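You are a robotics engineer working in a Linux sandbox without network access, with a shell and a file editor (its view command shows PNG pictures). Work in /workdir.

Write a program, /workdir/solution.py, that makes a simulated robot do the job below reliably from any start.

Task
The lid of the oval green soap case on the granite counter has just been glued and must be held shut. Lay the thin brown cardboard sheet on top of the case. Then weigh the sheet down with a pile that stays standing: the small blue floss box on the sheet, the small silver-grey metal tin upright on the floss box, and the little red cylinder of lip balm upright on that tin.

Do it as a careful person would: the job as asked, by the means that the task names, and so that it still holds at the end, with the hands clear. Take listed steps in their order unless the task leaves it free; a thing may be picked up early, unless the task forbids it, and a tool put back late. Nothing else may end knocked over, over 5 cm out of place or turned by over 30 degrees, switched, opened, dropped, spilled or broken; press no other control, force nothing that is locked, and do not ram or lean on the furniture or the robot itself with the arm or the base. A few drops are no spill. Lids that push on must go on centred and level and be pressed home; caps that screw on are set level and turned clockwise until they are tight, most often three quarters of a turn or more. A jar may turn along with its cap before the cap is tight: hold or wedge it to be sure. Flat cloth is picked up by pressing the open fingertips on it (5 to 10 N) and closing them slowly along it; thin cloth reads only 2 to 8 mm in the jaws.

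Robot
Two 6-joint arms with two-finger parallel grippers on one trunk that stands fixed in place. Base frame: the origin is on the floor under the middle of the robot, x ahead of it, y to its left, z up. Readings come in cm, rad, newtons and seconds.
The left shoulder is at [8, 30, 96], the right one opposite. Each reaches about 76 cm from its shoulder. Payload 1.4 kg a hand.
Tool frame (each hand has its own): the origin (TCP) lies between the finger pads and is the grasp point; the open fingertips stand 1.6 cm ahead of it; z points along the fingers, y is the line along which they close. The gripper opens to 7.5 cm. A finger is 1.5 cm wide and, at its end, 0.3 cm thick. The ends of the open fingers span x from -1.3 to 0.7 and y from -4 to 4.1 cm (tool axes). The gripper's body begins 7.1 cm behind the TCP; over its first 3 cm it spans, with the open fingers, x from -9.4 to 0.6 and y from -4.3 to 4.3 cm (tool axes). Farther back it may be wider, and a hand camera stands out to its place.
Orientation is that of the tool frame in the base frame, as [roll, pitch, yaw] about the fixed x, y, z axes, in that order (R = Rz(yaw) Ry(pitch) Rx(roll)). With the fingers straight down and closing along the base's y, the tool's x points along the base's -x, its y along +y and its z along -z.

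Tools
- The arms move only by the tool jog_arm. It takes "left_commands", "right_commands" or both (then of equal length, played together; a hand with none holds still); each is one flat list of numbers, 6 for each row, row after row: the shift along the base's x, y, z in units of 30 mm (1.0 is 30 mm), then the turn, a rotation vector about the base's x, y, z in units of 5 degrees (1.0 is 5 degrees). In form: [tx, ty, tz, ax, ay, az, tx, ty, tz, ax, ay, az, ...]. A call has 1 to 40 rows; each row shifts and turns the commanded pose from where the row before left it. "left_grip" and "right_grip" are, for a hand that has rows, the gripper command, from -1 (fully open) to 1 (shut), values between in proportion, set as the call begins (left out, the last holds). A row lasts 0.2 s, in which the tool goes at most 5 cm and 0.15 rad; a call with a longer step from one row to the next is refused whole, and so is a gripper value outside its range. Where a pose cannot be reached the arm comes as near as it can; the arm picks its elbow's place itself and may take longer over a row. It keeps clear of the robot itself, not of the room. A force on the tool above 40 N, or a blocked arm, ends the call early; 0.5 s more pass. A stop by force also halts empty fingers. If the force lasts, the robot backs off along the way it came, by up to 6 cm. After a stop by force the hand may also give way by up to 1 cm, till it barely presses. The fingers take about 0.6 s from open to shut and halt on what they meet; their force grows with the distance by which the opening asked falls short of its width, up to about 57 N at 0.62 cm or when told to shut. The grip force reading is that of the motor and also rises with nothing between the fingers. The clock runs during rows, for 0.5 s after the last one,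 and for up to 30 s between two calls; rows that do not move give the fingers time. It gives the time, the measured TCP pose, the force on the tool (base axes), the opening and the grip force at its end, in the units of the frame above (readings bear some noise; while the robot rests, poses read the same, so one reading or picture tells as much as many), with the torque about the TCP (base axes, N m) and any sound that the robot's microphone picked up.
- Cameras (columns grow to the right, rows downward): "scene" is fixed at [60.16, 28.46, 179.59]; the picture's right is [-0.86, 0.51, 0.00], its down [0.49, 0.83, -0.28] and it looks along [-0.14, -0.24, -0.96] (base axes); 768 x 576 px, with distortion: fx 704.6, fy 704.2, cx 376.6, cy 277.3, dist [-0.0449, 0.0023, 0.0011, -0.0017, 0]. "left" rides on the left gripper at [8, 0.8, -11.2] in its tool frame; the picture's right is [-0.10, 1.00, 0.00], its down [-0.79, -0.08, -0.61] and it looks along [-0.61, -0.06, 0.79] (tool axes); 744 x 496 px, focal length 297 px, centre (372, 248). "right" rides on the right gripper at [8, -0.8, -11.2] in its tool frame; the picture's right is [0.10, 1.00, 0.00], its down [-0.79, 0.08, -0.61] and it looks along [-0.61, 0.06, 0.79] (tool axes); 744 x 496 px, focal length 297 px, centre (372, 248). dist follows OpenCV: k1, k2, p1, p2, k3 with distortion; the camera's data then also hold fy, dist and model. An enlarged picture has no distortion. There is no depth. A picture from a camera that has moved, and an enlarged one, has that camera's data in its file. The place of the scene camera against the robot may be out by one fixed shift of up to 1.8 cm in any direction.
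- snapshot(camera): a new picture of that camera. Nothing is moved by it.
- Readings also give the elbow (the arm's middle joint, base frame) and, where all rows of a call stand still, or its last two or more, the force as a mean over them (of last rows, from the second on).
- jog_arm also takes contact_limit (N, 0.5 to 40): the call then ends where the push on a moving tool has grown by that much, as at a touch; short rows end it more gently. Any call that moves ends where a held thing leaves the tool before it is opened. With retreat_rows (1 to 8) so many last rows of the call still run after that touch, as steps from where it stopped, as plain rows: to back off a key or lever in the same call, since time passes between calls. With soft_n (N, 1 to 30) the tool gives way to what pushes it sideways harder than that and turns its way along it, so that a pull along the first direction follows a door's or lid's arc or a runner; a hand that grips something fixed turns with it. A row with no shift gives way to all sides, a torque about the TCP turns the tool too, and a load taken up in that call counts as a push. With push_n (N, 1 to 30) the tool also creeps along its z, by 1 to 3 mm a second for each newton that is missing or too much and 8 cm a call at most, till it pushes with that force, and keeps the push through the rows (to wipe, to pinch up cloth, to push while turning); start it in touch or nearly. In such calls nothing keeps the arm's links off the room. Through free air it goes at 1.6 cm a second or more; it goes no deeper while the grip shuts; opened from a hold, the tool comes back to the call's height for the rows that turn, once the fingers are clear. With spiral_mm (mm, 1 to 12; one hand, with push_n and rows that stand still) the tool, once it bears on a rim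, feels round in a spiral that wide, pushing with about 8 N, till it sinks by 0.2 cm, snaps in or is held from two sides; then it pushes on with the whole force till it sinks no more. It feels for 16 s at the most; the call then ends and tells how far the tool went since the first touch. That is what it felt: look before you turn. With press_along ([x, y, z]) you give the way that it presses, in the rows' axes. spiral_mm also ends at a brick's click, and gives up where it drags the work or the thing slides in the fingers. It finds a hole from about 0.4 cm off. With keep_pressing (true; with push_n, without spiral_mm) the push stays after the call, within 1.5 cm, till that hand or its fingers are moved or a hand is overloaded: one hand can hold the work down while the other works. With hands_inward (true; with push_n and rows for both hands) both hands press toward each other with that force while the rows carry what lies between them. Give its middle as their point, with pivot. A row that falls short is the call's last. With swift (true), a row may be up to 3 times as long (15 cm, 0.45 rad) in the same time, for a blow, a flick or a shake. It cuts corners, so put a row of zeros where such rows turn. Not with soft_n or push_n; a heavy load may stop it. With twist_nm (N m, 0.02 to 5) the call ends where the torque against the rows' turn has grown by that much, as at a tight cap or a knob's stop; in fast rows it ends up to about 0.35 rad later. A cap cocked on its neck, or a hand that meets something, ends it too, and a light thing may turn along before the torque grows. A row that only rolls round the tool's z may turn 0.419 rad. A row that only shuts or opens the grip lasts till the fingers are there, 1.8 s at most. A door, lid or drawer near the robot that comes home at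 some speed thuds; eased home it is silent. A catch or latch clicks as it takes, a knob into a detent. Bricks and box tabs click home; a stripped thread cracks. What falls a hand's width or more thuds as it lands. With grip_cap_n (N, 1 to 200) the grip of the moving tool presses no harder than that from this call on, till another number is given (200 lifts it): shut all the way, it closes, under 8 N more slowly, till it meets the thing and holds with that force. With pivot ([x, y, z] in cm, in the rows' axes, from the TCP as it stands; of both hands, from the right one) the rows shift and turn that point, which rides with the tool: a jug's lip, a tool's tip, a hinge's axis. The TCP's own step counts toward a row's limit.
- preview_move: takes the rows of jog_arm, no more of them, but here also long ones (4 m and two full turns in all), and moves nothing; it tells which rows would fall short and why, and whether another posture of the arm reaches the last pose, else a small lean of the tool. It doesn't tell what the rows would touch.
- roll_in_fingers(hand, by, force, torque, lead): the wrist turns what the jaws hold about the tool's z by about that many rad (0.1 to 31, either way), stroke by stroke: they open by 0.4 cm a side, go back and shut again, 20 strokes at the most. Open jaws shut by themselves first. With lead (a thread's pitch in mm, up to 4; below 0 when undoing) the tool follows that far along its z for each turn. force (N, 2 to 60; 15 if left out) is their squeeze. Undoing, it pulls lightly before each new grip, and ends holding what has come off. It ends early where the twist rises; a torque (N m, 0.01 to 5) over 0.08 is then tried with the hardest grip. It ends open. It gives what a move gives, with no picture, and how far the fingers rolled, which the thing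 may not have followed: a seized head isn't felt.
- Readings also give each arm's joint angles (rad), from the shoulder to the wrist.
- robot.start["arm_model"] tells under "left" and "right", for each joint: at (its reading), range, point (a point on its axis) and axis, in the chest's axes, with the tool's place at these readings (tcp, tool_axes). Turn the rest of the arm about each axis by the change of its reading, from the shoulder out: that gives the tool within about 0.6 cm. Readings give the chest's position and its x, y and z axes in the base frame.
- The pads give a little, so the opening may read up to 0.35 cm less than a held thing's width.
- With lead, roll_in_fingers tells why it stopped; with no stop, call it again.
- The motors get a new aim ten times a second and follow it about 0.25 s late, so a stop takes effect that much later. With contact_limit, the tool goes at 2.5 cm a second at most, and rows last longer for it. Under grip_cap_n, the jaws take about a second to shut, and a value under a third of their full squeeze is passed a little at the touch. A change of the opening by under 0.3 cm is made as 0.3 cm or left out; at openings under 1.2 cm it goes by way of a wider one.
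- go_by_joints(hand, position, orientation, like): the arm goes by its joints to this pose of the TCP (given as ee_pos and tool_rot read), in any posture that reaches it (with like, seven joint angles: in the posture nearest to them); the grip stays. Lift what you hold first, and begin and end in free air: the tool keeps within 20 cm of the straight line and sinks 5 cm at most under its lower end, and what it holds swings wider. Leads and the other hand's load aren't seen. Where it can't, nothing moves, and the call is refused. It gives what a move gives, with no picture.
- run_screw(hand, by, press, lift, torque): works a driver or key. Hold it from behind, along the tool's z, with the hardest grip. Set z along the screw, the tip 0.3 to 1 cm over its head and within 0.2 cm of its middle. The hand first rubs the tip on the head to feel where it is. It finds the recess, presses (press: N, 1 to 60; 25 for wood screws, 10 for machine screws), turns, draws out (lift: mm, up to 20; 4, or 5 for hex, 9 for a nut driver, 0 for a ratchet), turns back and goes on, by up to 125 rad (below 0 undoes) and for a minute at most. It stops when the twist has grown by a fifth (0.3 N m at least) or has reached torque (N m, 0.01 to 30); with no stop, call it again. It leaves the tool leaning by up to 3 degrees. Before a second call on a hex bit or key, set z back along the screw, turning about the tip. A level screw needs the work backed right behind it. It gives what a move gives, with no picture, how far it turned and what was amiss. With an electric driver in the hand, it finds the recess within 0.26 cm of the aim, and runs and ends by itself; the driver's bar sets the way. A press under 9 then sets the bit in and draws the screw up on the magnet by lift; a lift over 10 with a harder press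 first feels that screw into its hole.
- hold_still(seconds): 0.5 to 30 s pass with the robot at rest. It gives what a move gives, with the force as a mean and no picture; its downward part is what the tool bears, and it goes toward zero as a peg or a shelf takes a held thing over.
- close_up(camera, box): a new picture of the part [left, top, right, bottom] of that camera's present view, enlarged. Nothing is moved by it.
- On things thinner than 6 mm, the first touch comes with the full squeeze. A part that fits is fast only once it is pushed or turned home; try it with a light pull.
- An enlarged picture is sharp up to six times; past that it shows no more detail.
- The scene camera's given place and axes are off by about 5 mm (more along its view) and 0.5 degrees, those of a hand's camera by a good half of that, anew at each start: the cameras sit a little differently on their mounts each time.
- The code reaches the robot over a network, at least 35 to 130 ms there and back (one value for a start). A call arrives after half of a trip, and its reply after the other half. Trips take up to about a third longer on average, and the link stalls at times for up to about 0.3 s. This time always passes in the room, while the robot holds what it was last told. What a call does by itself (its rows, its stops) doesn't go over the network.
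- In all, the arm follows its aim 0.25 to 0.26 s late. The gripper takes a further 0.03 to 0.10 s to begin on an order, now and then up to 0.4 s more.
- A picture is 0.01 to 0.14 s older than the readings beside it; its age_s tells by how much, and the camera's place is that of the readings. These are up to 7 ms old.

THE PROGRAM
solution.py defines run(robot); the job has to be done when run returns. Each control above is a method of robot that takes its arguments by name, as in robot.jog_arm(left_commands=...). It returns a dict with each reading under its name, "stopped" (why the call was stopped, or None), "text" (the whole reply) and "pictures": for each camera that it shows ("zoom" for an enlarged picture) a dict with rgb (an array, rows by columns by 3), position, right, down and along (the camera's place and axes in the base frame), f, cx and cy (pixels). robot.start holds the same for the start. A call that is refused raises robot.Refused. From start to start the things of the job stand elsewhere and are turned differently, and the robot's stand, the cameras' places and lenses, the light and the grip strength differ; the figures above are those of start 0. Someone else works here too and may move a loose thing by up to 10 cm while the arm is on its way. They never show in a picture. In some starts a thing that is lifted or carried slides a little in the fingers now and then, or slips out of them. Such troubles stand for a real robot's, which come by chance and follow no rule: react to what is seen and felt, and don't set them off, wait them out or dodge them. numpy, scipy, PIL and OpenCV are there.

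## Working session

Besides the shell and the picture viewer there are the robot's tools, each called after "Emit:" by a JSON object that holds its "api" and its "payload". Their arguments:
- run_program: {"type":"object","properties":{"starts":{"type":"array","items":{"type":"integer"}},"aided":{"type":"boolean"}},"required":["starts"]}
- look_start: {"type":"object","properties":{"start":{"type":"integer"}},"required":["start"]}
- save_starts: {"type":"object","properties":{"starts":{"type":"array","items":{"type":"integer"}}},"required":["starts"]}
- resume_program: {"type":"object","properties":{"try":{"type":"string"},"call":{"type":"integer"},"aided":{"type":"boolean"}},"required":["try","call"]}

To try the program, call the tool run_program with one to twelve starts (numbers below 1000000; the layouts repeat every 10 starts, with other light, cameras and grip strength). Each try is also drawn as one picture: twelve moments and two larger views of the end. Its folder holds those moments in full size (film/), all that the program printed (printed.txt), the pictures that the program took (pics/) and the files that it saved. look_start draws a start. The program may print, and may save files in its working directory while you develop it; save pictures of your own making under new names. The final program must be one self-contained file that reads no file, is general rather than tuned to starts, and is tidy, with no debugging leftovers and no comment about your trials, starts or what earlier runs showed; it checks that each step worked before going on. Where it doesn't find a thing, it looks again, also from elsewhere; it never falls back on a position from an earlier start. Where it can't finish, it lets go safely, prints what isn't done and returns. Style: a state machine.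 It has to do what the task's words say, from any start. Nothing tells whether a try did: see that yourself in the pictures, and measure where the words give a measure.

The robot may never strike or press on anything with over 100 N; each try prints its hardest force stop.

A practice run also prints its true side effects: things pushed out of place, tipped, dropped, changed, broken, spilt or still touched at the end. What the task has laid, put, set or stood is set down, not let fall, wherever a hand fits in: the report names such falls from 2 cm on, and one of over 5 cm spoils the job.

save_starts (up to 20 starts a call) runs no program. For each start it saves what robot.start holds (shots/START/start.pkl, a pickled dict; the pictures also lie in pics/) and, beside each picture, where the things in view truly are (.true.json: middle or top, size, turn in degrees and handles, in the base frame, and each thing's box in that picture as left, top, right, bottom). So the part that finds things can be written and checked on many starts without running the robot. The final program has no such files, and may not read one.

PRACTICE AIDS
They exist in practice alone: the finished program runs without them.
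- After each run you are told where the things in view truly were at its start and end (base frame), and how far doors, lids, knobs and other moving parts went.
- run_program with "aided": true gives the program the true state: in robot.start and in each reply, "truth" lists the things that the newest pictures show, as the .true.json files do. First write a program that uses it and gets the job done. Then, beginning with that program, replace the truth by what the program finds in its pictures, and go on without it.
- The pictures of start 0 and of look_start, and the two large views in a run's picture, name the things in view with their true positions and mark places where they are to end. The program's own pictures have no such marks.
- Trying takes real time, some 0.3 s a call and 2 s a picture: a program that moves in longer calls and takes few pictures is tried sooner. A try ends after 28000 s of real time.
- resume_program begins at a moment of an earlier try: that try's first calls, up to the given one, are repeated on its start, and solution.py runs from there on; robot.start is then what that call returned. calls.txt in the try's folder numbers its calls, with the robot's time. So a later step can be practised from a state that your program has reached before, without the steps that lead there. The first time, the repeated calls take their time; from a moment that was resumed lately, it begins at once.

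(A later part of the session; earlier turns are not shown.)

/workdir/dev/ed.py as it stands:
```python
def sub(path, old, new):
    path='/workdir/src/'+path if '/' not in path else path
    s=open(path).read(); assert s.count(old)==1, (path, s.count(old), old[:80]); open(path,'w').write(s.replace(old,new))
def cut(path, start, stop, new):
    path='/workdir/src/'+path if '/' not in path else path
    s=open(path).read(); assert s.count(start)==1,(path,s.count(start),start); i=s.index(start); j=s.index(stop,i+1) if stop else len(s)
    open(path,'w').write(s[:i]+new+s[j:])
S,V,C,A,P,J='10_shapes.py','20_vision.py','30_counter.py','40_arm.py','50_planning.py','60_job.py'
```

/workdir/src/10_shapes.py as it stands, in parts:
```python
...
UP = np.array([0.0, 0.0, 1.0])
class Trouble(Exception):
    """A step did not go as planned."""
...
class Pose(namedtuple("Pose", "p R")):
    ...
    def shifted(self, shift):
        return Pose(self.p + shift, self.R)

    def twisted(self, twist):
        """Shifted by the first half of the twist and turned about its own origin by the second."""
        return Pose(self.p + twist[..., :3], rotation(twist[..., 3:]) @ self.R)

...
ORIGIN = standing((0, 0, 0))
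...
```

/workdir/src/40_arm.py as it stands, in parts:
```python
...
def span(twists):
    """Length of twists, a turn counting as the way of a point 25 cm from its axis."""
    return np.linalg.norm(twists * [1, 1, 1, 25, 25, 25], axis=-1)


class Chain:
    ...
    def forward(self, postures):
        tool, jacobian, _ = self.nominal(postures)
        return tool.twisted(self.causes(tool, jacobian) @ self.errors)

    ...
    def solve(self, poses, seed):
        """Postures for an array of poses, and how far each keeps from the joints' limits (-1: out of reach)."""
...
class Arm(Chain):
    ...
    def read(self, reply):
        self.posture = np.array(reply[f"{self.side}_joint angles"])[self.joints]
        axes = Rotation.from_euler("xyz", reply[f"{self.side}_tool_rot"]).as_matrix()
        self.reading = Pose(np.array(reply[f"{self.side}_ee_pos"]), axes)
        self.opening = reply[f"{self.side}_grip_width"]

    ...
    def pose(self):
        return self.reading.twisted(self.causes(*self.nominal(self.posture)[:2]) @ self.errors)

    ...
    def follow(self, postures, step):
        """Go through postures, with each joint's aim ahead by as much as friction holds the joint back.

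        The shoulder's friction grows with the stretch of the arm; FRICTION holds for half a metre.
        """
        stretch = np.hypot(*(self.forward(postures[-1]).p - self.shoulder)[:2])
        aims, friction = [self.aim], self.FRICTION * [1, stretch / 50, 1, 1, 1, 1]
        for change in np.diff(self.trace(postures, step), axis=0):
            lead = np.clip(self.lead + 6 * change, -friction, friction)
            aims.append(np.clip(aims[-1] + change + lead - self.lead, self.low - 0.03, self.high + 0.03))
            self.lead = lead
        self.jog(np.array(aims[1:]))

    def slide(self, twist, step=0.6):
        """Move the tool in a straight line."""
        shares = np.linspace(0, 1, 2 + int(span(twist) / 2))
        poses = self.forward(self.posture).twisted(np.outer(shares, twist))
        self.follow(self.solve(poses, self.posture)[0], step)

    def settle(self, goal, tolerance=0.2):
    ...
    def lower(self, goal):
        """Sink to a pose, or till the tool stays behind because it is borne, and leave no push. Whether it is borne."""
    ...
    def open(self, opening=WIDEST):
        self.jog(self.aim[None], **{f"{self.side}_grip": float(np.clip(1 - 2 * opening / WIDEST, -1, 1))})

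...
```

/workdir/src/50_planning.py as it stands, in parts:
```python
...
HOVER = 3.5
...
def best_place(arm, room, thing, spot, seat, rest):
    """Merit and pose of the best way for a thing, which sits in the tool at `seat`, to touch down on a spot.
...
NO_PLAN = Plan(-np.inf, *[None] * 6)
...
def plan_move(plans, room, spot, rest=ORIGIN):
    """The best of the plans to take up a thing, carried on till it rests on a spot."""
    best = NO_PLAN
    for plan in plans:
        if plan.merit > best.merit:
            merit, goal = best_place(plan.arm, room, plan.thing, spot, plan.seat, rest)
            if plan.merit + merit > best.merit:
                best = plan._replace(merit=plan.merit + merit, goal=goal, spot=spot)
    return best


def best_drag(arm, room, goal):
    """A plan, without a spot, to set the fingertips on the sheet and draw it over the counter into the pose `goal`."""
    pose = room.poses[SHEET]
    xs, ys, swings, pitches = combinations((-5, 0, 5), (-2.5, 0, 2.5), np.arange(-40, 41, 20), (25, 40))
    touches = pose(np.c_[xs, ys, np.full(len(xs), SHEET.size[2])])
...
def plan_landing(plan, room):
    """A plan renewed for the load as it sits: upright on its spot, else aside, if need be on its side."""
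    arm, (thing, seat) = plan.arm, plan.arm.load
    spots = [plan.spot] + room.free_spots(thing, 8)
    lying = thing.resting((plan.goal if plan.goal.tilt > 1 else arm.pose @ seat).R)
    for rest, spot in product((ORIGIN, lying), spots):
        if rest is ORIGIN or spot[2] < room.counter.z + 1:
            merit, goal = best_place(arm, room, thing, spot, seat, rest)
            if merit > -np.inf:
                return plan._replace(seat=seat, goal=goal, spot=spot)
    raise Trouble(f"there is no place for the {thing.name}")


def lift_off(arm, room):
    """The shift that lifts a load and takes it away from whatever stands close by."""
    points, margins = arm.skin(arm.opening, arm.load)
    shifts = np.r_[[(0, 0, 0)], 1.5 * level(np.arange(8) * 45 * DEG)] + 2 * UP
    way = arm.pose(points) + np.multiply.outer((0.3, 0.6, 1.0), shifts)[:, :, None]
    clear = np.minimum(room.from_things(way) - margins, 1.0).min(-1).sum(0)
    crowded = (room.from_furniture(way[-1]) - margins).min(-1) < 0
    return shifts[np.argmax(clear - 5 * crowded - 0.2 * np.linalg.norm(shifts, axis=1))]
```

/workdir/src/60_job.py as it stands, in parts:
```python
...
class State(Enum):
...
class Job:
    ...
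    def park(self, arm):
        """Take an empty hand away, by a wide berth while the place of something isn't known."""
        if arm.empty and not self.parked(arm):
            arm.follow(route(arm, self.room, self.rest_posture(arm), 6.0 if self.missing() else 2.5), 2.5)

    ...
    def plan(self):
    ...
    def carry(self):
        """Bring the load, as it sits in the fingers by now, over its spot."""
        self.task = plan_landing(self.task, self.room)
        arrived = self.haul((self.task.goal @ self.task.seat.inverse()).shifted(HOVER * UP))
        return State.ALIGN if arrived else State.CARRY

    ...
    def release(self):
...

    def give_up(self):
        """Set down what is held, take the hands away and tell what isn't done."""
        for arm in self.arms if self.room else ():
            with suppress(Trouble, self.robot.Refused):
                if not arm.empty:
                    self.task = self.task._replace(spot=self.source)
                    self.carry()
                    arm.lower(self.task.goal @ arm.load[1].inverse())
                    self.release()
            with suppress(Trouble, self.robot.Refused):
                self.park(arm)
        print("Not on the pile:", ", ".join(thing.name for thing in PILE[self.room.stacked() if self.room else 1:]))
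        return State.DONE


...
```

```bash
cd /workdir && cp -r src src_018 && python3 - <<'EOF'
exec(open('dev/ed.py').read())
sub(A, """        aims, friction = [self.aim], self.FRICTION * [1, stretch / 50, 1, 1, 1, 1]
""", """        aims, friction = [self.aim], self.FRICTION * [1, stretch / 50, 1, 1, 1, 1]
        low, high = np.minimum(self.low - 0.03, self.aim), np.maximum(self.high + 0.03, self.aim)
""")
sub(A, "np.clip(aims[-1] + change + lead - self.lead, self.low - 0.03, self.high + 0.03)", "np.clip(aims[-1] + change + lead - self.lead, low, high)")
sub(A, """        shares = np.linspace(0, 1, 2 + int(span(twist) / 2))
        poses = self.forward(self.posture).twisted(np.outer(shares, twist))
        self.follow(self.solve(poses, self.posture)[0], step)
""", """        shares = np.linspace(0, 1, 2 + int(span(twist) / 2))[1:]
        poses = self.forward(self.posture).twisted(np.outer(shares, twist))
        self.follow(np.r_[[self.posture], self.solve(poses, self.posture)[0]], step)
""")
cut(P, "    for rest, spot in product((ORIGIN, lying), spots):", "def lift_off", """    best = NO_PLAN
    for rest, (rank, spot) in product((ORIGIN, lying), enumerate(spots)):
        price = 0.2 * rank + 5 * (spot[2] < plan.spot[2] - 1) + 6 * (rest is lying)
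        if -price > best.merit and (rest is ORIGIN or spot[2] < room.counter.z + 1):
            merit, goal = best_place(arm, room, thing, spot, seat, rest)
            if merit - price > best.merit:
                best = plan._replace(merit=merit - price, seat=seat, goal=goal, spot=spot)
    if best is NO_PLAN:
        raise Trouble(f"there is no place for the {thing.name}")
    return best


""")
cut(J, "    def give_up(self):", "        print(\"Not on the pile", '''    def give_up(self):
        """Set down what is held, take the hands away and tell what isn't done."""
        self.task = self.task._replace(spot=self.source)
        for arm in self.arms if self.room else ():
            for _ in range(4):
                with suppress(Trouble, self.robot.Refused):
                    if arm.empty:
                        self.park(arm)
                    elif self.carry() is State.ALIGN and arm.lower(arm.pose.shifted(-(HOVER + 2) * UP)):
                        self.release()
                        self.park(arm)
''')
EOF
./build.sh dev; cat src/10_shapes.py
```

```text
1940 solution.py
"""Hold the soap case's lid shut: lay the cardboard sheet on it and pile floss box, tin and lip balm on top.

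Lengths are in cm and angles in rad. Places are kept in the scene camera's version of the base frame. Each hand
learns where it truly is in that frame by matching its camera's pictures to the pattern of the granite.
"""
import copy
from collections import namedtuple
from contextlib import suppress
from enum import Enum, auto
from functools import cache, cached_property
from itertools import product

import cv2
import numpy as np
from scipy.optimize import least_squares
from scipy.spatial import ConvexHull
from scipy.spatial.distance import cdist
from scipy.spatial.transform import Rotation

DEG = np.pi / 180
UP = np.array([0.0, 0.0, 1.0])


class Trouble(Exception):
    """A step did not go as planned."""


# ---------------------------------------------------------------- poses and shapes

def rotation(vector):
    return Rotation.from_rotvec(vector).as_matrix()


def turn_of(matrix):
    return Rotation.from_matrix(matrix).as_rotvec()


def heading(vector):
    return np.arctan2(vector[..., 1], vector[..., 0])


def level(yaw):
    return np.stack([np.cos(yaw), np.sin(yaw), np.zeros_like(yaw)], -1)


def combinations(*choices):
    """Every combination of the choices, as one array for each of them."""
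    return [values.ravel() for values in np.meshgrid(*choices, indexing="ij")]


class Pose(namedtuple("Pose", "p R")):
    """A rigid frame, or an array of them: origin p, axes in the columns of R."""

    def __call__(self, points):
        return points @ self.R.swapaxes(-1, -2) + (self.p[..., None, :] if np.ndim(points) > 1 else self.p)

    def __matmul__(self, other):
        return Pose((self.R @ other.p[..., None])[..., 0] + self.p, self.R @ other.R)

    def inverse(self):
        back = self.R.swapaxes(-1, -2)
        return Pose(-(back @ self.p[..., None])[..., 0], back)

    def at(self, index):
        return Pose(self.p[index], self.R[index])

    def shifted(self, shift):
        return Pose(self.p + shift, self.R)

    def twisted(self, twist):
        """Shifted by the first half of the twist and turned about its own origin by the second."""
        return Pose(self.p + twist[..., :3], rotation(twist[..., 3:]) @ self.R)

    def twist_to(self, other):
        return np.concatenate([other.p - self.p, turn_of(other.R @ self.R.swapaxes(-1, -2))], -1)

    @property
    def tilt(self):
        return np.arccos(np.clip(self.R[..., 2, 2], -1, 1))


def lever(arms):
    """Matrices that carry a twist over to a point that lies `arms` from its origin."""
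    out = np.tile(np.eye(6), (*arms.shape[:-1], 1, 1))
    out[..., :3, 3:] = np.cross(arms[..., None, :], np.eye(3))
    return out


def standing(position, yaw=0.0):
    return Pose(np.array(position, float), rotation(np.multiply.outer(yaw, UP)))


def aimed(position, yaw, pitch, roll=0.0):
    """Tool pose whose fingers point `pitch` up from straight down, toward `yaw`."""
    angles = np.stack(np.broadcast_arrays(yaw, np.pi - pitch, roll), -1)
    axes = Rotation.from_euler("ZYZ", angles).as_matrix()
    return Pose(np.broadcast_to(position, angles.shape).astype(float), axes)


ORIGIN = standing((0, 0, 0))


class Solid:
    """A convex body, given by its corners."""

    def __init__(self, corners):
        self.corners = np.array(corners, float)
        self.hull = ConvexHull(self.corners)
        self.planes = np.unique(self.hull.equations.round(4), axis=0)
        self.middle = (self.corners.min(0) + self.corners.max(0)) / 2
        self.radius = np.linalg.norm(self.corners - self.middle, axis=1).max()

    def distance(self, points):
        """Lower bound of the distance from points in the body's frame; negative inside."""
        return (points @ self.planes[:, :3].T + self.planes[:, 3]).max(-1)

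    @cached_property
    def skin(self):
        """Points, about a centimetre apart, along the body's edges and across its faces."""
        starts, ends = (self.corners[np.roll(self.hull.simplices, k, 1).ravel()] for k in (0, 1))
        points = np.concatenate([np.linspace(a, b, 2 + int(np.linalg.norm(b - a))) for a, b in zip(starts, ends)])
        points = points[np.argsort(-np.linalg.norm(points - self.middle, axis=1))]
        return points[np.unique(np.floor((points - self.middle) / 1.3), axis=0, return_index=True)[1]]

    def near_side(self, eye):
        """The part of the body that is spanned by the sides which an eye, in the body's frame, looks at."""
        planes = self.hull.equations
        seen = (planes[:, :3] @ eye + planes[:, 3] > 0) & (np.abs(planes[:, 2]) < 0.9)
        return Solid(self.corners[np.unique(self.hull.simplices[seen])])

    def hides(self, eye, points):
        """Whether the body lies between the eye and each point, all in the body's frame."""
        start = self.planes[:, :3] @ eye + self.planes[:, 3]
        rate = (points - eye) @ self.planes[:, :3].T
        crossing = -start / np.where(np.abs(rate) < 1e-9, 1e-9, rate)
        enter = np.where(rate < 0, crossing, 0).max(1)
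        leave = np.where(rate >= 0, crossing, 1).min(1)
        return enter < leave


def block(xs, ys, zs):
    return Solid([(x, y, z) for x in xs for y in ys for z in zs])


def lathe(half_x, half_y, profile, sides=32):
    """Oval body from (relative radius, height) pairs."""
    angles = np.arange(sides) * 2 * np.pi / sides
    return Solid([(k * half_x * np.cos(a), k * half_y * np.sin(a), z) for k, z in profile for a in angles])


def bevelled_block(half_x, half_y, height, bevel):
    insets = ((0, bevel, bevel), (bevel, 0, bevel), (bevel, bevel, 0))
    return Solid([(sx * (half_x - a), sy * (half_y - b), z) for a, b, c in insets
                  for sx in (-1, 1) for sy in (-1, 1) for z in (c, height - c)])


def can(radius, height, bevel):
    k = 1 - bevel / radius
    return lathe(radius, radius, [(k, 0), (1, bevel), (1, height - bevel), (k, height)])


# ---------------------------------------------------------------- the things of the job

def ramp(value, low, high):
    return np.clip((value - low) / (high - low), 0, 1)


def is_green(r, g, b):
    return ramp((g - np.maximum(r, b)) / (g + 15), 0.08, 0.25)


def is_blue(r, g, b):
    return ramp((b - np.maximum(r, g)) / (b + 15), 0.15, 0.38)


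def is_blue_or_label(r, g, b):
    return np.maximum(is_blue(r, g, b), ramp((b - g) / (r + 15), -0.12, -0.05) * ramp(r, 90, 130))


def is_granite(r, g, b):
    return ramp((r - b) / (r + 15), 0.15, 0.3) * ramp(r - g, 0, 5)


def is_red(r, g, b):
    return ramp((r - np.maximum(g, b)) / (r + 15), 0.42, 0.58)


def is_cardboard(r, g, b):
    yellow, orange = (g - b) / (r + 15), (r - g) / (r + 15)
    return ramp(yellow, 0.17, 0.25) * ramp(orange, 0.05, 0.12) * ramp(orange, 0.42, 0.34) * ramp(r, 50, 80)


def is_metal(r, g, b):
    top, bottom = np.maximum(np.maximum(r, g), b), np.minimum(np.minimum(r, g), b)
    return ramp((top - bottom) / (top + 30), 0.32, 0.2) * ramp(top, 215, 180) * ramp(top, 15, 35)


def is_dark(r, g, b):
    return ramp(np.maximum(np.maximum(r, g), b), 130, 90)


class Thing:
    """Something that is known by its shape and colour. Its origin is the middle of its foot.

    `top` lists the (solid, colour) patches that it shows from above, `topples` the axes about which it can fall
    over, and `grips` where to hold it: how high, and how far short of its middle. The top and the foot of a
    `glossy` thing only mirror their surroundings when they are seen at a grazing angle.
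    """

    def __init__(self, name, solid, colour, top=None, glossy=False, round=False, topples=(), grips=()):
        self.name, self.solid, self.colour = name, solid, colour
        self.glossy, self.round, self.grips = glossy, round, grips
        self.size = np.ptp(solid.corners, axis=0)
        self.top = top or ((solid, colour),)
        self.flip = Pose(self.size[2] * UP, rotation([np.pi, 0, 0]))
        self.rests = [ORIGIN] + [self.resting(rotation(np.multiply(axis, np.pi / 2))) for axis in topples]

    def resting(self, axes):
        """The pose in which the thing, turned like that, touches the level zero with its middle over the origin."""
        return Pose(-np.r_[axes[:2] @ self.solid.middle, (self.solid.corners @ axes[2]).min()], axes)

    def fallen_from(self, before, pose):
        """A pose, with ends that look alike told apart: the top of a thing falls away from where it stood."""
        away = pose(self.solid.middle) - before(self.solid.middle) + 10 * before.R[:, 2]
        return pose @ self.flip if pose.tilt > 1 and away[:2] @ pose.R[:2, 2] < 0 else pose

    def shows_yaw(self, pose):
        return not self.round or pose.tilt > 1


FLOSS_BOX = bevelled_block(2.9, 3.1, 3.0, 0.2)
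CASE = Thing("soap case", lathe(6.45, 4.6, [(0.66, 0), (0.93, 1), (1, 2.35), (0.95, 3.35), (0.63, 4)]), is_green)
SHEET = Thing("cardboard sheet", block((-9.25, 9.25), (-5, 5), (0, 0.4)), is_cardboard)
FLOSS = Thing("floss box", FLOSS_BOX, is_blue, top=((FLOSS_BOX, is_blue), (FLOSS_BOX, is_blue_or_label)),
              glossy=True, topples=((1, 0, 0), (0, 1, 0)), grips=((1.9, 0), (2.3, 0), (2.3, 1.2)))
TIN = Thing("tin", can(2.4, 7.0, 0.15), is_metal, top=((lathe(2.4, 2.4, [(1, 6.85), (0.94, 7)]), is_metal),),
            glossy=True, round=True, topples=((0, 1, 0),), grips=((4.2, 0), (5.2, 0)))
BALM = Thing("lip balm", can(1.6, 6.0, 0.15), is_red,
             glossy=True, round=True, topples=((0, 1, 0),), grips=((3.6, 0), (4.5, 0)))
PILE = (CASE, SHEET, FLOSS, TIN, BALM)
```

```bash
cd /workdir && cat src/20_vision.py src/30_counter.py
```

```text
# ---------------------------------------------------------------- pictures

def white_gains(picture):
    """Gains that take a camera's colour cast out, by the commonest bright colour in a picture: that of the tiles."""
    pixels = cv2.GaussianBlur(picture["rgb"].astype(np.float32), (0, 0), 1.5)[::3, ::3].reshape(-1, 3)
    pixels = pixels[(pixels.max(1) < 250) & (pixels.min(1) > 30)]
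    hues = np.log(pixels[:, ::2] / pixels[:, 1:2])
    counts, reds, blues = np.histogram2d(*hues.T, bins=100, range=[(-1, 1)] * 2, weights=pixels.mean(1) ** 3)
    i, j = np.unravel_index(cv2.GaussianBlur(counts, (0, 0), 1.0).argmax(), counts.shape)
    tiles = pixels[np.linalg.norm(hues - (reds[i] + 0.01, blues[j] + 0.01), axis=1) < 0.05]
    tiles = np.median(tiles[tiles[:, 1] >= np.median(tiles[:, 1])], axis=0)
    return np.clip(tiles.mean(), 190, 230) / tiles


class View:
    """A picture, without distortion, and the pose of the camera that took it."""

    def __init__(self, picture, gains):
        axes = Rotation.from_matrix(np.c_[picture["right"], picture["down"], picture["along"]]).as_matrix()
        self.pose = Pose(np.array(picture["position"], float), axes)
        self.K = np.array([[picture["f"], 0, picture["cx"] - 0.5],
                           [0, picture.get("fy", picture["f"]), picture["cy"] - 0.5], [0, 0, 1]])
        self.rgb = np.ascontiguousarray(picture["rgb"])
        if np.any(picture.get("dist", 0)):
            self.rgb = cv2.undistort(self.rgb, self.K, np.array(picture["dist"], float))
        self.size = self.rgb.shape[1::-1]
        self.smooth = cv2.GaussianBlur(self.rgb.astype(np.float32), (0, 0), 0.7) * gains
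        self.colours = {}

    def colour(self, test):
        if test not in self.colours:
            self.colours[test] = test(*cv2.split(self.smooth)).astype(np.float32)
        return self.colours[test]

    def project(self, points):
        seen = (points - self.pose.p) @ self.pose.R @ self.K.T
        return seen[..., :2] / np.maximum(seen[..., 2:], 1.0)

    def shows(self, pixels, border=3):
        return np.all((pixels > border) & (pixels < np.array(self.size) - 1 - border), axis=-1)

    def rays(self, pixels):
        return (pixels - self.K[:2, 2]) / np.diag(self.K)[:2] @ self.pose.R[:, :2].T + self.pose.R[:, 2]

    def on_level(self, pixels, z):
        rays = self.rays(pixels)
        return self.pose.p + rays * ((z - self.pose.p[2]) / rays[:, 2:])


def sample(image, pixels):
    """Image values at a two-dimensional array of pixels."""
    pixels = pixels.astype(np.float32)
    return cv2.remap(image, pixels[..., 0], pixels[..., 1], cv2.INTER_LINEAR, borderMode=cv2.BORDER_REPLICATE)


def hidden(view, points, blockers):
    out = ~view.shows(view.project(points))
    for solid, pose in blockers:
        local = pose.inverse()
        out |= solid.hides(local(view.pose.p), local(points))
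    return out


def outline(view, solid, pose, count=140):
    """Evenly spaced points of a body's outline in a view, with their outward directions in the picture."""
    corners = pose(solid.corners)
    pixels = view.project(corners)
    order = cv2.convexHull(pixels.astype(np.float32), returnPoints=False)[:, 0]
    corners, pixels = corners[order], pixels[order]
    edges = np.roll(pixels, -1, 0) - pixels
    lengths = np.linalg.norm(edges, axis=1) + 1e-9
    ends = np.cumsum(lengths)
    along = (np.arange(count) + 0.5) * ends[-1] / count
    k = np.searchsorted(ends, along)
    share = 1 - (ends[k] - along) / lengths[k]
    points = corners[k] + share[:, None] * (np.roll(corners, -1, 0) - corners)[k]
    return points, (edges[:, ::-1] * [1, -1] / lengths[:, None])[k]


def edge_profiles(view, colour, pixels, normals, offsets):
    """How much each place along each normal looks like the edge of something of that colour."""
    at = pixels[:, None] + offsets[:, None] * normals[:, None]
    across = normals[:, None]
    along = across[..., ::-1] * [1, -1]
    step = sum(sample(view.smooth, at + 0.7 * across + k * along) - sample(view.smooth, at - 0.7 * across + k * along)
               for k in (-1.2, 0, 1.2)) / 3
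    strength = np.linalg.norm(step, axis=-1)
    inside, outside = (sample(view.colour(colour), at + k * across) for k in (-2.5, 2.5))
    return strength, strength / (strength + 20) * (0.2 + 0.8 * inside) * (1 - 0.7 * outside)


def patches(view, thing, pose):
    """The coloured patches by which a thing is known from where the view is taken."""
    eye = pose.inverse()(view.pose.p)
    height, away = eye[2] - thing.size[2] / 2, np.hypot(*eye[:2])
    if height > 1.13 * away:
        return thing.top
    grazed = (abs(height) if thing.round else height) < thing.size[2] / 2 + 0.25 * away
    only_sides = thing.glossy and grazed and away > thing.solid.radius
    return ((thing.solid.near_side(eye) if only_sides else thing.solid, thing.colour),)


def coverage(view, solid, colour, pose, blockers):
    """The colour at the visible ones of 160 points spread over a silhouette."""
    rim, _ = outline(view, solid, pose, 40)
    middle = pose(solid.middle)
    points = np.concatenate([middle + k * (rim - middle) for k in (0.25, 0.5, 0.7, 0.85)])
    return sample(view.colour(colour), view.project(points)[None])[0][~hidden(view, points, blockers)]


class Fit(namedtuple("Fit", "pose edge colour visible")):
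    """A pose, and the shares of its visible outline on edges, of its visible area in colour, and of its area in view."""

    @property
    def merit(self):
        return (self.edge + 0.5 * self.colour) * min(1, self.visible / 0.4)

    @property
    def good(self):
        return self.edge > 0.4 and self.colour > 0.4 and self.visible > 0.25

    @property
    def gone(self):
        return self.visible > 0.5 and (self.colour < 0.35 or self.edge < 0.2)


def freedom(shift, turn=(0, 0, 0), axes=np.eye(3)):
    """Twists, as columns, by which a pose is uncertain: so much along and about each of the given axes."""
    twists = np.kron(np.eye(2), axes) * np.r_[shift, turn]
    return twists[:, np.any(twists, axis=0)]


def fit_outline(group, views, free, blockers=()):
    """Move a group of (thing, pose) as one, by up to 2.5 times `free`, till its outlines lie on edges in the views.

    `blockers` are the other (solid, pose) pairs that may hide it. The fit tells the pose of the first thing.
    """
    guess = group[0][1]
    rng = np.random.default_rng(0)
    amount, edge = np.zeros(free.shape[1]), 0.0

    def sights(anchor):
        placed = [(thing, anchor @ guess.inverse() @ pose) for thing, pose in group]
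        for view in views:
            for thing, pose in placed:
                others = [(other.solid, at) for other, at in placed if other is not thing] + list(blockers)
                for solid, colour in patches(view, thing, pose):
                    yield view, solid, colour, pose, others

    for scope in (2.5, 0.8, 0, 0, 0):
        anchor = guess.twisted(free @ amount)
        rates, lines = [], []
        for view, solid, colour, pose, others in sights(anchor):
            points, normals = outline(view, solid, pose)
            visible = ~hidden(view, points, others)
            points, normals = points[visible], normals[visible]
            if len(points):
                pixels = view.project(points)
                moved = points + 0.01 * (free[:3].T[:, None] + np.cross(free[3:].T[:, None], points - anchor.p))
                rates.append(100 * np.einsum("kni,ni->nk", view.project(moved) - pixels, normals))
                lines.append((view, colour, pixels, normals))
        if sum(map(len, rates)) < 15:
            return Fit(guess, 0.0, 0.0, 0.0)
        rates = np.concatenate(rates)
        reach = np.ceil(min(80, 2.5 + scope * np.linalg.norm(rates, axis=1).max()))
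        offsets = np.arange(-reach, reach + 0.1, 0.5)
        strength, score = map(np.concatenate, zip(*(edge_profiles(*line, offsets) for line in lines)))
        if scope:
            amount = amount + coarse_step(score, rates, reach, scope, amount, rng)
        else:
            step, edge = fine_step(strength, score, rates, offsets, amount)
            amount = amount + step
    anchor = guess.twisted(free @ amount)
    seen = [coverage(*sight) for sight in sights(anchor)]
    colours = np.concatenate(seen)
    return Fit(anchor, edge, colours.sum() / max(len(colours), 1), max(map(len, seen)) / 160)


def coarse_step(score, rates, reach, scope, amount, rng):
    """Random search, narrowing round the best trials, for the step that puts most outline points on edges."""
    rows, size = np.arange(len(rates)), rates.shape[1]
    trials = rng.uniform(-scope, scope, (3000, size))
    for blur in (0.25, 0.12, 0.05, 0.02):
        width = np.clip(blur * reach, 1.0, 8.0)
        soft = cv2.GaussianBlur(cv2.dilate(score, np.ones((1, int(width) | 1))), (0, 1), width)
        index = np.clip(np.rint(2 * (trials @ rates.T + reach)).astype(int), 0, score.shape[1] - 1)
        merit = soft[rows, index].mean(1) - 0.002 * ((trials + amount) ** 2).sum(1)
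        best = trials[np.argsort(-merit)[:40]]
        trials = np.repeat(best, 40, 0) + rng.normal(0, 0.6 * blur * scope, (1600, size))
        trials[:40] = best
    return best[0]


def fine_step(strength, score, rates, offsets, amount):
    """Robust least-squares step onto the nearest edges, and the share of the outline that then lies on one."""
    rows = np.arange(len(rates))
    peak = np.clip(score.argmax(1), 2, len(offsets) - 3)
    around = peak[:, None] + np.arange(-2, 3)
    near = strength[rows[:, None], around]
    near = near - near.min(1, keepdims=True) + 1e-6
    target = (near * offsets[around]).sum(1) / near.sum(1)
    found, step = score[rows, peak], np.zeros_like(amount)
    for _ in range(4):
        weighted = rates.T * found / (1 + (target - rates @ step) ** 2 / 0.5)
        step = np.linalg.solve(weighted @ rates + np.eye(len(amount)), weighted @ target - amount)
    return step, np.mean((found > 0.12) & (np.abs(target - rates @ step) < 1.2))


def contrast(view, thing, pose):
    """Share of the right colour within a thing's last patch, less that in a band round it; the first need only show."""
    band = max(2, int(0.8 * view.K[0, 0] / np.linalg.norm(pose.p - view.pose.p)))
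    merits = []
    for solid, colour in patches(view, thing, pose):
        hull = cv2.convexHull(view.project(pose(solid.corners)).astype(np.float32))[:, 0]
        low = np.maximum(hull.min(0).astype(int) - band, 0)
        high = np.minimum(hull.max(0).astype(int) + band + 1, view.size)
        if np.any(high - low < 3):
            return -1.0
        inside = np.zeros((high - low)[::-1], np.uint8)
        cv2.fillConvexPoly(inside, np.rint(4 * (hull - low)).astype(np.int32), 1, shift=2)
        ring = cv2.dilate(inside, np.ones((2 * band + 1,) * 2, np.uint8)) - inside
        patch = view.colour(colour)[low[1]:high[1], low[0]:high[0]]
        merits.append((patch * inside).sum() / max(cv2.contourArea(hull), inside.sum(), 1) - cv2.mean(patch, ring)[0])
    return min(2.5 * merits[0], merits[-1])


def candidates(view, thing, spots, rest, count=4):
    """The best few poses of a thing that rests as `rest` does, turned about the vertical, at one of `spots`."""
    spots = spots[view.shows(view.project(spots))]
    if not len(spots):
        return
    solid, colour = patches(view, thing, standing(np.median(spots, axis=0)) @ rest)[0]
    pixels = view.project(spots + UP * rest(solid.middle)[2])
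    scale = solid.radius * view.K[0, 0] / np.median(np.linalg.norm(spots - view.pose.p, axis=1))
    inner, outer = (sample(cv2.GaussianBlur(view.colour(colour), (0, 0), k * scale), pixels[None])[0]
                    for k in (0.35, 1.0))
    promise = inner - 0.7 * outer
    yaws = np.arange(0, 180, 15) * DEG if thing.shows_yaw(rest) else [0.0]
    for _ in range(count):
        if promise.max() < 0.1:
            return
        away = np.linalg.norm((spots - spots[promise.argmax()]) * [1, 1, 10], axis=1)
        promise[away < 4] = 0
        poses = [standing(spot, yaw) @ rest for spot in spots[away < 2.2] for yaw in yaws]
        merits = [contrast(view, thing, pose) for pose in poses]
        if max(merits) > 0.2:
            yield poses[np.argmax(merits)]


def best_fit(thing, guesses, view, free, blockers):
    return max((fit_outline([(thing, guess)], [view], free, blockers) for guess in guesses), key=lambda fit: fit.merit)


def fit_resting(view, thing, pose, blockers, rise=0.0):
    """Fit a thing that rests at about `pose`; the tilt of one that leans is not taken as known."""
    tip = 0.05 * (0.1 < pose.tilt < 1)
    free = freedom((0.5, 0.5, rise + 6 * tip), (tip, tip, 0.1 * thing.shows_yaw(pose)))
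    free = lever(pose.p - pose(thing.solid.middle)) @ free
    guesses = [pose, pose @ standing((0, 0, 0), np.pi / 2)] if thing is FLOSS and pose.tilt < 1 else [pose]
    return best_fit(thing, guesses, view, free, blockers)


def fit_load(view, thing, tool, seat, blockers):
    """Fit a thing in the fingers: about where it sat, unless it has clearly slid down or tipped."""
    pose, pinch = tool @ seat, tool.R[:, 1]
    down = tool.R[:, 2] if thing is SHEET else -UP

    def fit_from(way, turn, loose):
        guess = tool.twisted(np.r_[way * down, turn * pinch]) @ seat
        free = freedom((0.35 if loose else 0.1, 0.07, 0.35), (0.005, 0.045 * loose, 0.005),
                       np.c_[np.cross(pinch, down), pinch, down])
        return fit_outline([(thing, guess)], [view], lever(guess.p - tool.p) @ free, blockers)

    def worth(fit):
        change = pose.twist_to(fit.pose)
        return fit.merit - 0.04 * np.linalg.norm(change[:3]) - 0.3 * np.linalg.norm(change[3:])

    stayed = fit_from(0, 0, loose=thing is SHEET)
    if stayed.edge > 0.7:
        return stayed
    moved = max((fit_from(way, turn, True) for way in (0, 0.9, 1.8, 2.7) for turn in (0, -0.25, 0.25, -0.55, 0.55)),
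                key=worth)
    return moved if worth(moved) - worth(stayed) > 0.05 + 0.5 * max(0, stayed.edge - 0.35) else stayed


def likeness(view, thing, fit):
    return fit.merit + contrast(view, thing, fit.pose) - 0.1 * fit.pose.tilt


def search(view, thing, spots, blockers):
    """Fits of a thing in all the ways in which it may rest on one of `spots`, the likeliest first."""
    fits = [fit_resting(view, thing, guess, blockers)
            for rest in thing.rests for guess in candidates(view, thing, spots, rest)]
    fits = [fit for fit in fits if np.hypot(*(spots - fit.pose(thing.solid.middle))[:, :2].T).min() < 0.8]
    return sorted(fits, key=lambda fit: -likeness(view, thing, fit))

# ---------------------------------------------------------------- the counter

def best_run(values):
    """The stretch of values with the largest sum."""
    sums = np.r_[0, np.cumsum(values)]
    stop = np.argmax(sums - np.minimum.accumulate(sums))
    return slice(np.argmin(sums[:stop + 1]), stop)


class Counter:
    """The counter top: its edges, a map of its granite, and the basin and clutter on it."""

    CELL = 0.08
    THICKNESS = 3.0

    def __init__(self, views, height, low, high):
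        """Map the level `height` between the corners `low` and `high`; later views are laid over earlier ones."""
        self.z, self.origin = height, np.array(low, float)
        self.cells = tuple(((np.array(high) - low) / self.CELL).astype(int))
        image = np.zeros((*self.cells[::-1], 3), np.float32)
        for view in views:
            seen = self.from_above(view, np.ones(view.rgb.shape[:2], np.float32)) > 0.999
            image[seen] = self.from_above(view, view.rgb)[seen]
        self.grey = cv2.cvtColor(image, cv2.COLOR_RGB2GRAY)
        self.granite = self.find_granite(self.from_above(views[0], views[0].smooth))
        if self.granite.sum() * self.CELL ** 2 < 200:
            raise Trouble("the counter is not in view")
        front = best_run(self.granite.sum(0) * self.CELL - 8).start
        rows = best_run(self.granite[:, front:front + int(35 / self.CELL)].sum(1) * self.CELL - 5)
        self.front, self.right = self.origin + self.CELL * np.array([front, rows.start])
        self.left = self.origin[1] + self.CELL * rows.stop
        self.corner = standing([self.front, self.right, self.z])
        self.slab = block((0, 90), (0, 90), (-self.THICKNESS, 0))
        self.granite &= self.on_top(self.grid(), 0.0)
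        self.basin = self.find_basin()
        self.identified, self.clutter = {}, np.zeros(self.granite.shape)

    def homography(self, view):
        """From cells of the map to pixels of the view."""
        corner = np.r_[self.origin, self.z] - view.pose.p
        return view.K @ view.pose.R.T @ np.c_[[self.CELL, 0, 0], [0, self.CELL, 0], corner]

    def from_above(self, view, image):
        flags = cv2.INTER_LINEAR | cv2.WARP_INVERSE_MAP
        return cv2.warpPerspective(image, self.homography(view), self.cells, flags=flags)

    def disc(self, diameter):
        return cv2.getStructuringElement(cv2.MORPH_ELLIPSE, (int(diameter / self.CELL) | 1,) * 2)

    def find_granite(self, image):
        """Mask of the brown, speckled parts of the map that hang together."""
        def blur(values, width):
            return cv2.GaussianBlur(values, (0, 0), width / self.CELL)

        slope = np.array(np.gradient(np.log(blur(self.grey, 0.15) + 25), self.CELL))
        slope /= np.maximum(1, np.linalg.norm(slope, axis=0) / 0.5)
        xx, xy, yy = (blur(slope[i] * slope[j], 0.6) for i, j in ((0, 0), (0, 1), (1, 1)))
        weakest = np.sqrt(np.maximum((xx + yy) / 2 - np.hypot((xx - yy) / 2, xy), 0))
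        brown = is_granite(*cv2.split(blur(image, 0.4))) > 0.2
        mask = cv2.morphologyEx(((weakest > 0.19) & brown).astype(np.uint8), cv2.MORPH_CLOSE, self.disc(0.8))
        mask = cv2.morphologyEx(mask, cv2.MORPH_OPEN, self.disc(2.2))
        _, labels, stats, _ = cv2.connectedComponentsWithStats(mask)
        large = np.nonzero(stats[:, cv2.CC_STAT_AREA] * self.CELL ** 2 > 25)[0][1:]
        return np.isin(labels, large).astype(np.uint8)

    def fit_edges(self, view, known):
        """Sharpen the front and right edges, where none of the `known` (thing, pose) pairs hides them."""
        far = [block((x, 200), (y, 200), (-5, 1)) for x, y in ((25, -20), (-20, self.left - self.right - 5))]
        blockers = [(part, self.corner) for part in far] + [(thing.solid, pose) for thing, pose in known]
        slab = Thing("counter", block((0, 40), (0, 60), (-self.THICKNESS, 0)), is_granite)
        self.corner = fit_outline([(slab, self.corner)], [view], freedom((0.6, 0.6, 0), (0, 0, 0.006)), blockers).pose
        self.front, self.right = self.corner.p[:2]

    def find_basin(self):
        """Middle and radius of the wide round gap in the granite that has the longest rim."""
        rim = self.grid()[self.granite > cv2.erode(self.granite, None)][::8]
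        middles = self.grid(6)[self.granite[::6, ::6] == 0]
        middles = middles[self.on_top(middles, 10.0)]
        distances = cdist(middles, rim)
        radii = distances.min(1)
        best = np.argmax((distances < radii[:, None] + 0.8).sum(1) * (radii > 10))
        return middles[best, :2], radii[best]

    def grid(self, step=1):
        columns, rows = np.meshgrid(*(np.arange(0, n, step) for n in self.cells))
        return np.dstack([self.origin + self.CELL * np.dstack([columns, rows]), np.full(rows.shape, self.z)])

    def on_top(self, points, margin):
        x, y = points[..., 0], points[..., 1]
        return (x > self.front + margin) & (y > self.right + margin) & (y < self.left - margin)

    def from_basin(self, points):
        middle, radius = self.basin
        return np.linalg.norm(points[..., :2] - middle, axis=-1) - radius

    def spots(self):
        """Places on the counter, close together, at which something may stand."""
        points = self.grid(8).reshape(-1, 3)
        return points[self.on_top(points, -1.0) & (self.from_basin(points) > 0)]

    def identify(self, view, thing, pose):
        """Whatever stands on the counter is clutter to keep clear of, till it is identified as a thing of the job."""
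        self.identified.setdefault(thing, pose(thing.solid.corners))
        cover = np.zeros(view.rgb.shape[:2], np.uint8)
        for corners in self.identified.values():
            cv2.fillConvexPoly(cover, cv2.convexHull(view.project(corners).astype(np.int32)), 1)
        free = cv2.dilate(self.from_above(view, cover), self.disc(3.0)) | self.granite
        grid = self.grid()
        clutter = ((free == 0) & self.on_top(grid, 0.5) & (self.from_basin(grid) > 1.0)).astype(np.uint8)
        clutter = cv2.morphologyEx(clutter, cv2.MORPH_OPEN, self.disc(3.0))
        self.clutter = cv2.distanceTransform(1 - clutter, cv2.DIST_L2, 5) * self.CELL

    def from_clutter(self, points):
        cell = np.clip(np.rint((points[..., :2] - self.origin) / self.CELL).astype(int), 0, np.array(self.cells) - 1)
        return self.clutter[cell[..., 1], cell[..., 0]]

    def place_camera(self, view, blockers, searches):
        """The true pose of a camera that sees the granite and its covariance, or None."""
        view = copy.copy(view)
        grey = cv2.cvtColor(view.rgb, cv2.COLOR_RGB2GRAY).astype(np.float32)
        for search in searches:
            expected, found = self.match_granite(view, grey, blockers, search)
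            if len(found) < 20:
                return None
            _, agree = cv2.findHomography(expected, found, cv2.RANSAC, 2.5 if search > 20 else 1.5, maxIters=5000)
            if agree is None or agree.sum() < 20:
                return None
            agree = agree.ravel() > 0
            points, found, guess = view.on_level(expected[agree], self.z), found[agree], view.pose

            def misses(twist):
                view.pose = guess.twisted(twist)
                return np.r_[(view.project(points) - found).ravel(), twist[:3] / 3, twist[3:] / 0.1]

            solved = least_squares(misses, np.zeros(6), loss="soft_l1")
            view.pose = guess.twisted(solved.x)
        return view.pose, 2.0 * np.linalg.inv(solved.jac.T @ solved.jac)

    def match_granite(self, view, grey, blockers, search):
        """Pixels at which patches of the map are expected in a view, and those at which they are found."""
        (width, height), half_x, half_y = view.size, 12, 8
        homography = self.homography(view)
        fine = cv2.warpPerspective(self.grey, [[3, 0, 1], [0, 3, 1], [0, 0, 1]] @ homography, (3 * width, 3 * height))
        drawn = cv2.resize(fine, view.size, interpolation=cv2.INTER_AREA)
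        usable = cv2.warpPerspective(self.granite, homography, view.size, flags=cv2.INTER_NEAREST)
        usable = cv2.erode(usable, np.ones((2 * half_y - 3, 2 * half_x - 3), np.uint8), borderValue=0)
        pixels = np.mgrid[half_x:width - half_x:12, half_y:height - half_y:8].reshape(2, -1).T
        pixels = pixels[(usable[pixels[:, 1], pixels[:, 0]] > 0) & (view.rays(pixels)[:, 2] < -0.1)]
        expected, found = [], []
        for x, y in pixels[~hidden(view, view.on_level(pixels, self.z), blockers)]:
            left, top = max(0, x - half_x - search), max(0, y - half_y - search)
            match = cv2.matchTemplate(grey[top:y + half_y + search + 1, left:x + half_x + search + 1],
                                      drawn[y - half_y:y + half_y + 1, x - half_x:x + half_x + 1], cv2.TM_CCOEFF_NORMED)
            _, best, _, (i, j) = cv2.minMaxLoc(match)
            if best > 0.55 and 0 < i < match.shape[1] - 1 and 0 < j < match.shape[0] - 1:
                before, after = match[[j, j - 1], [i - 1, i]], match[[j, j + 1], [i + 1, i]]
                between = 0.5 * (before - after) / np.minimum(before + after - 2 * best, -1e-6)
                expected.append((x, y))
                found.append(between + (left + half_x + i, top + half_y + j))
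        return np.array(expected, float), np.array(found)
```

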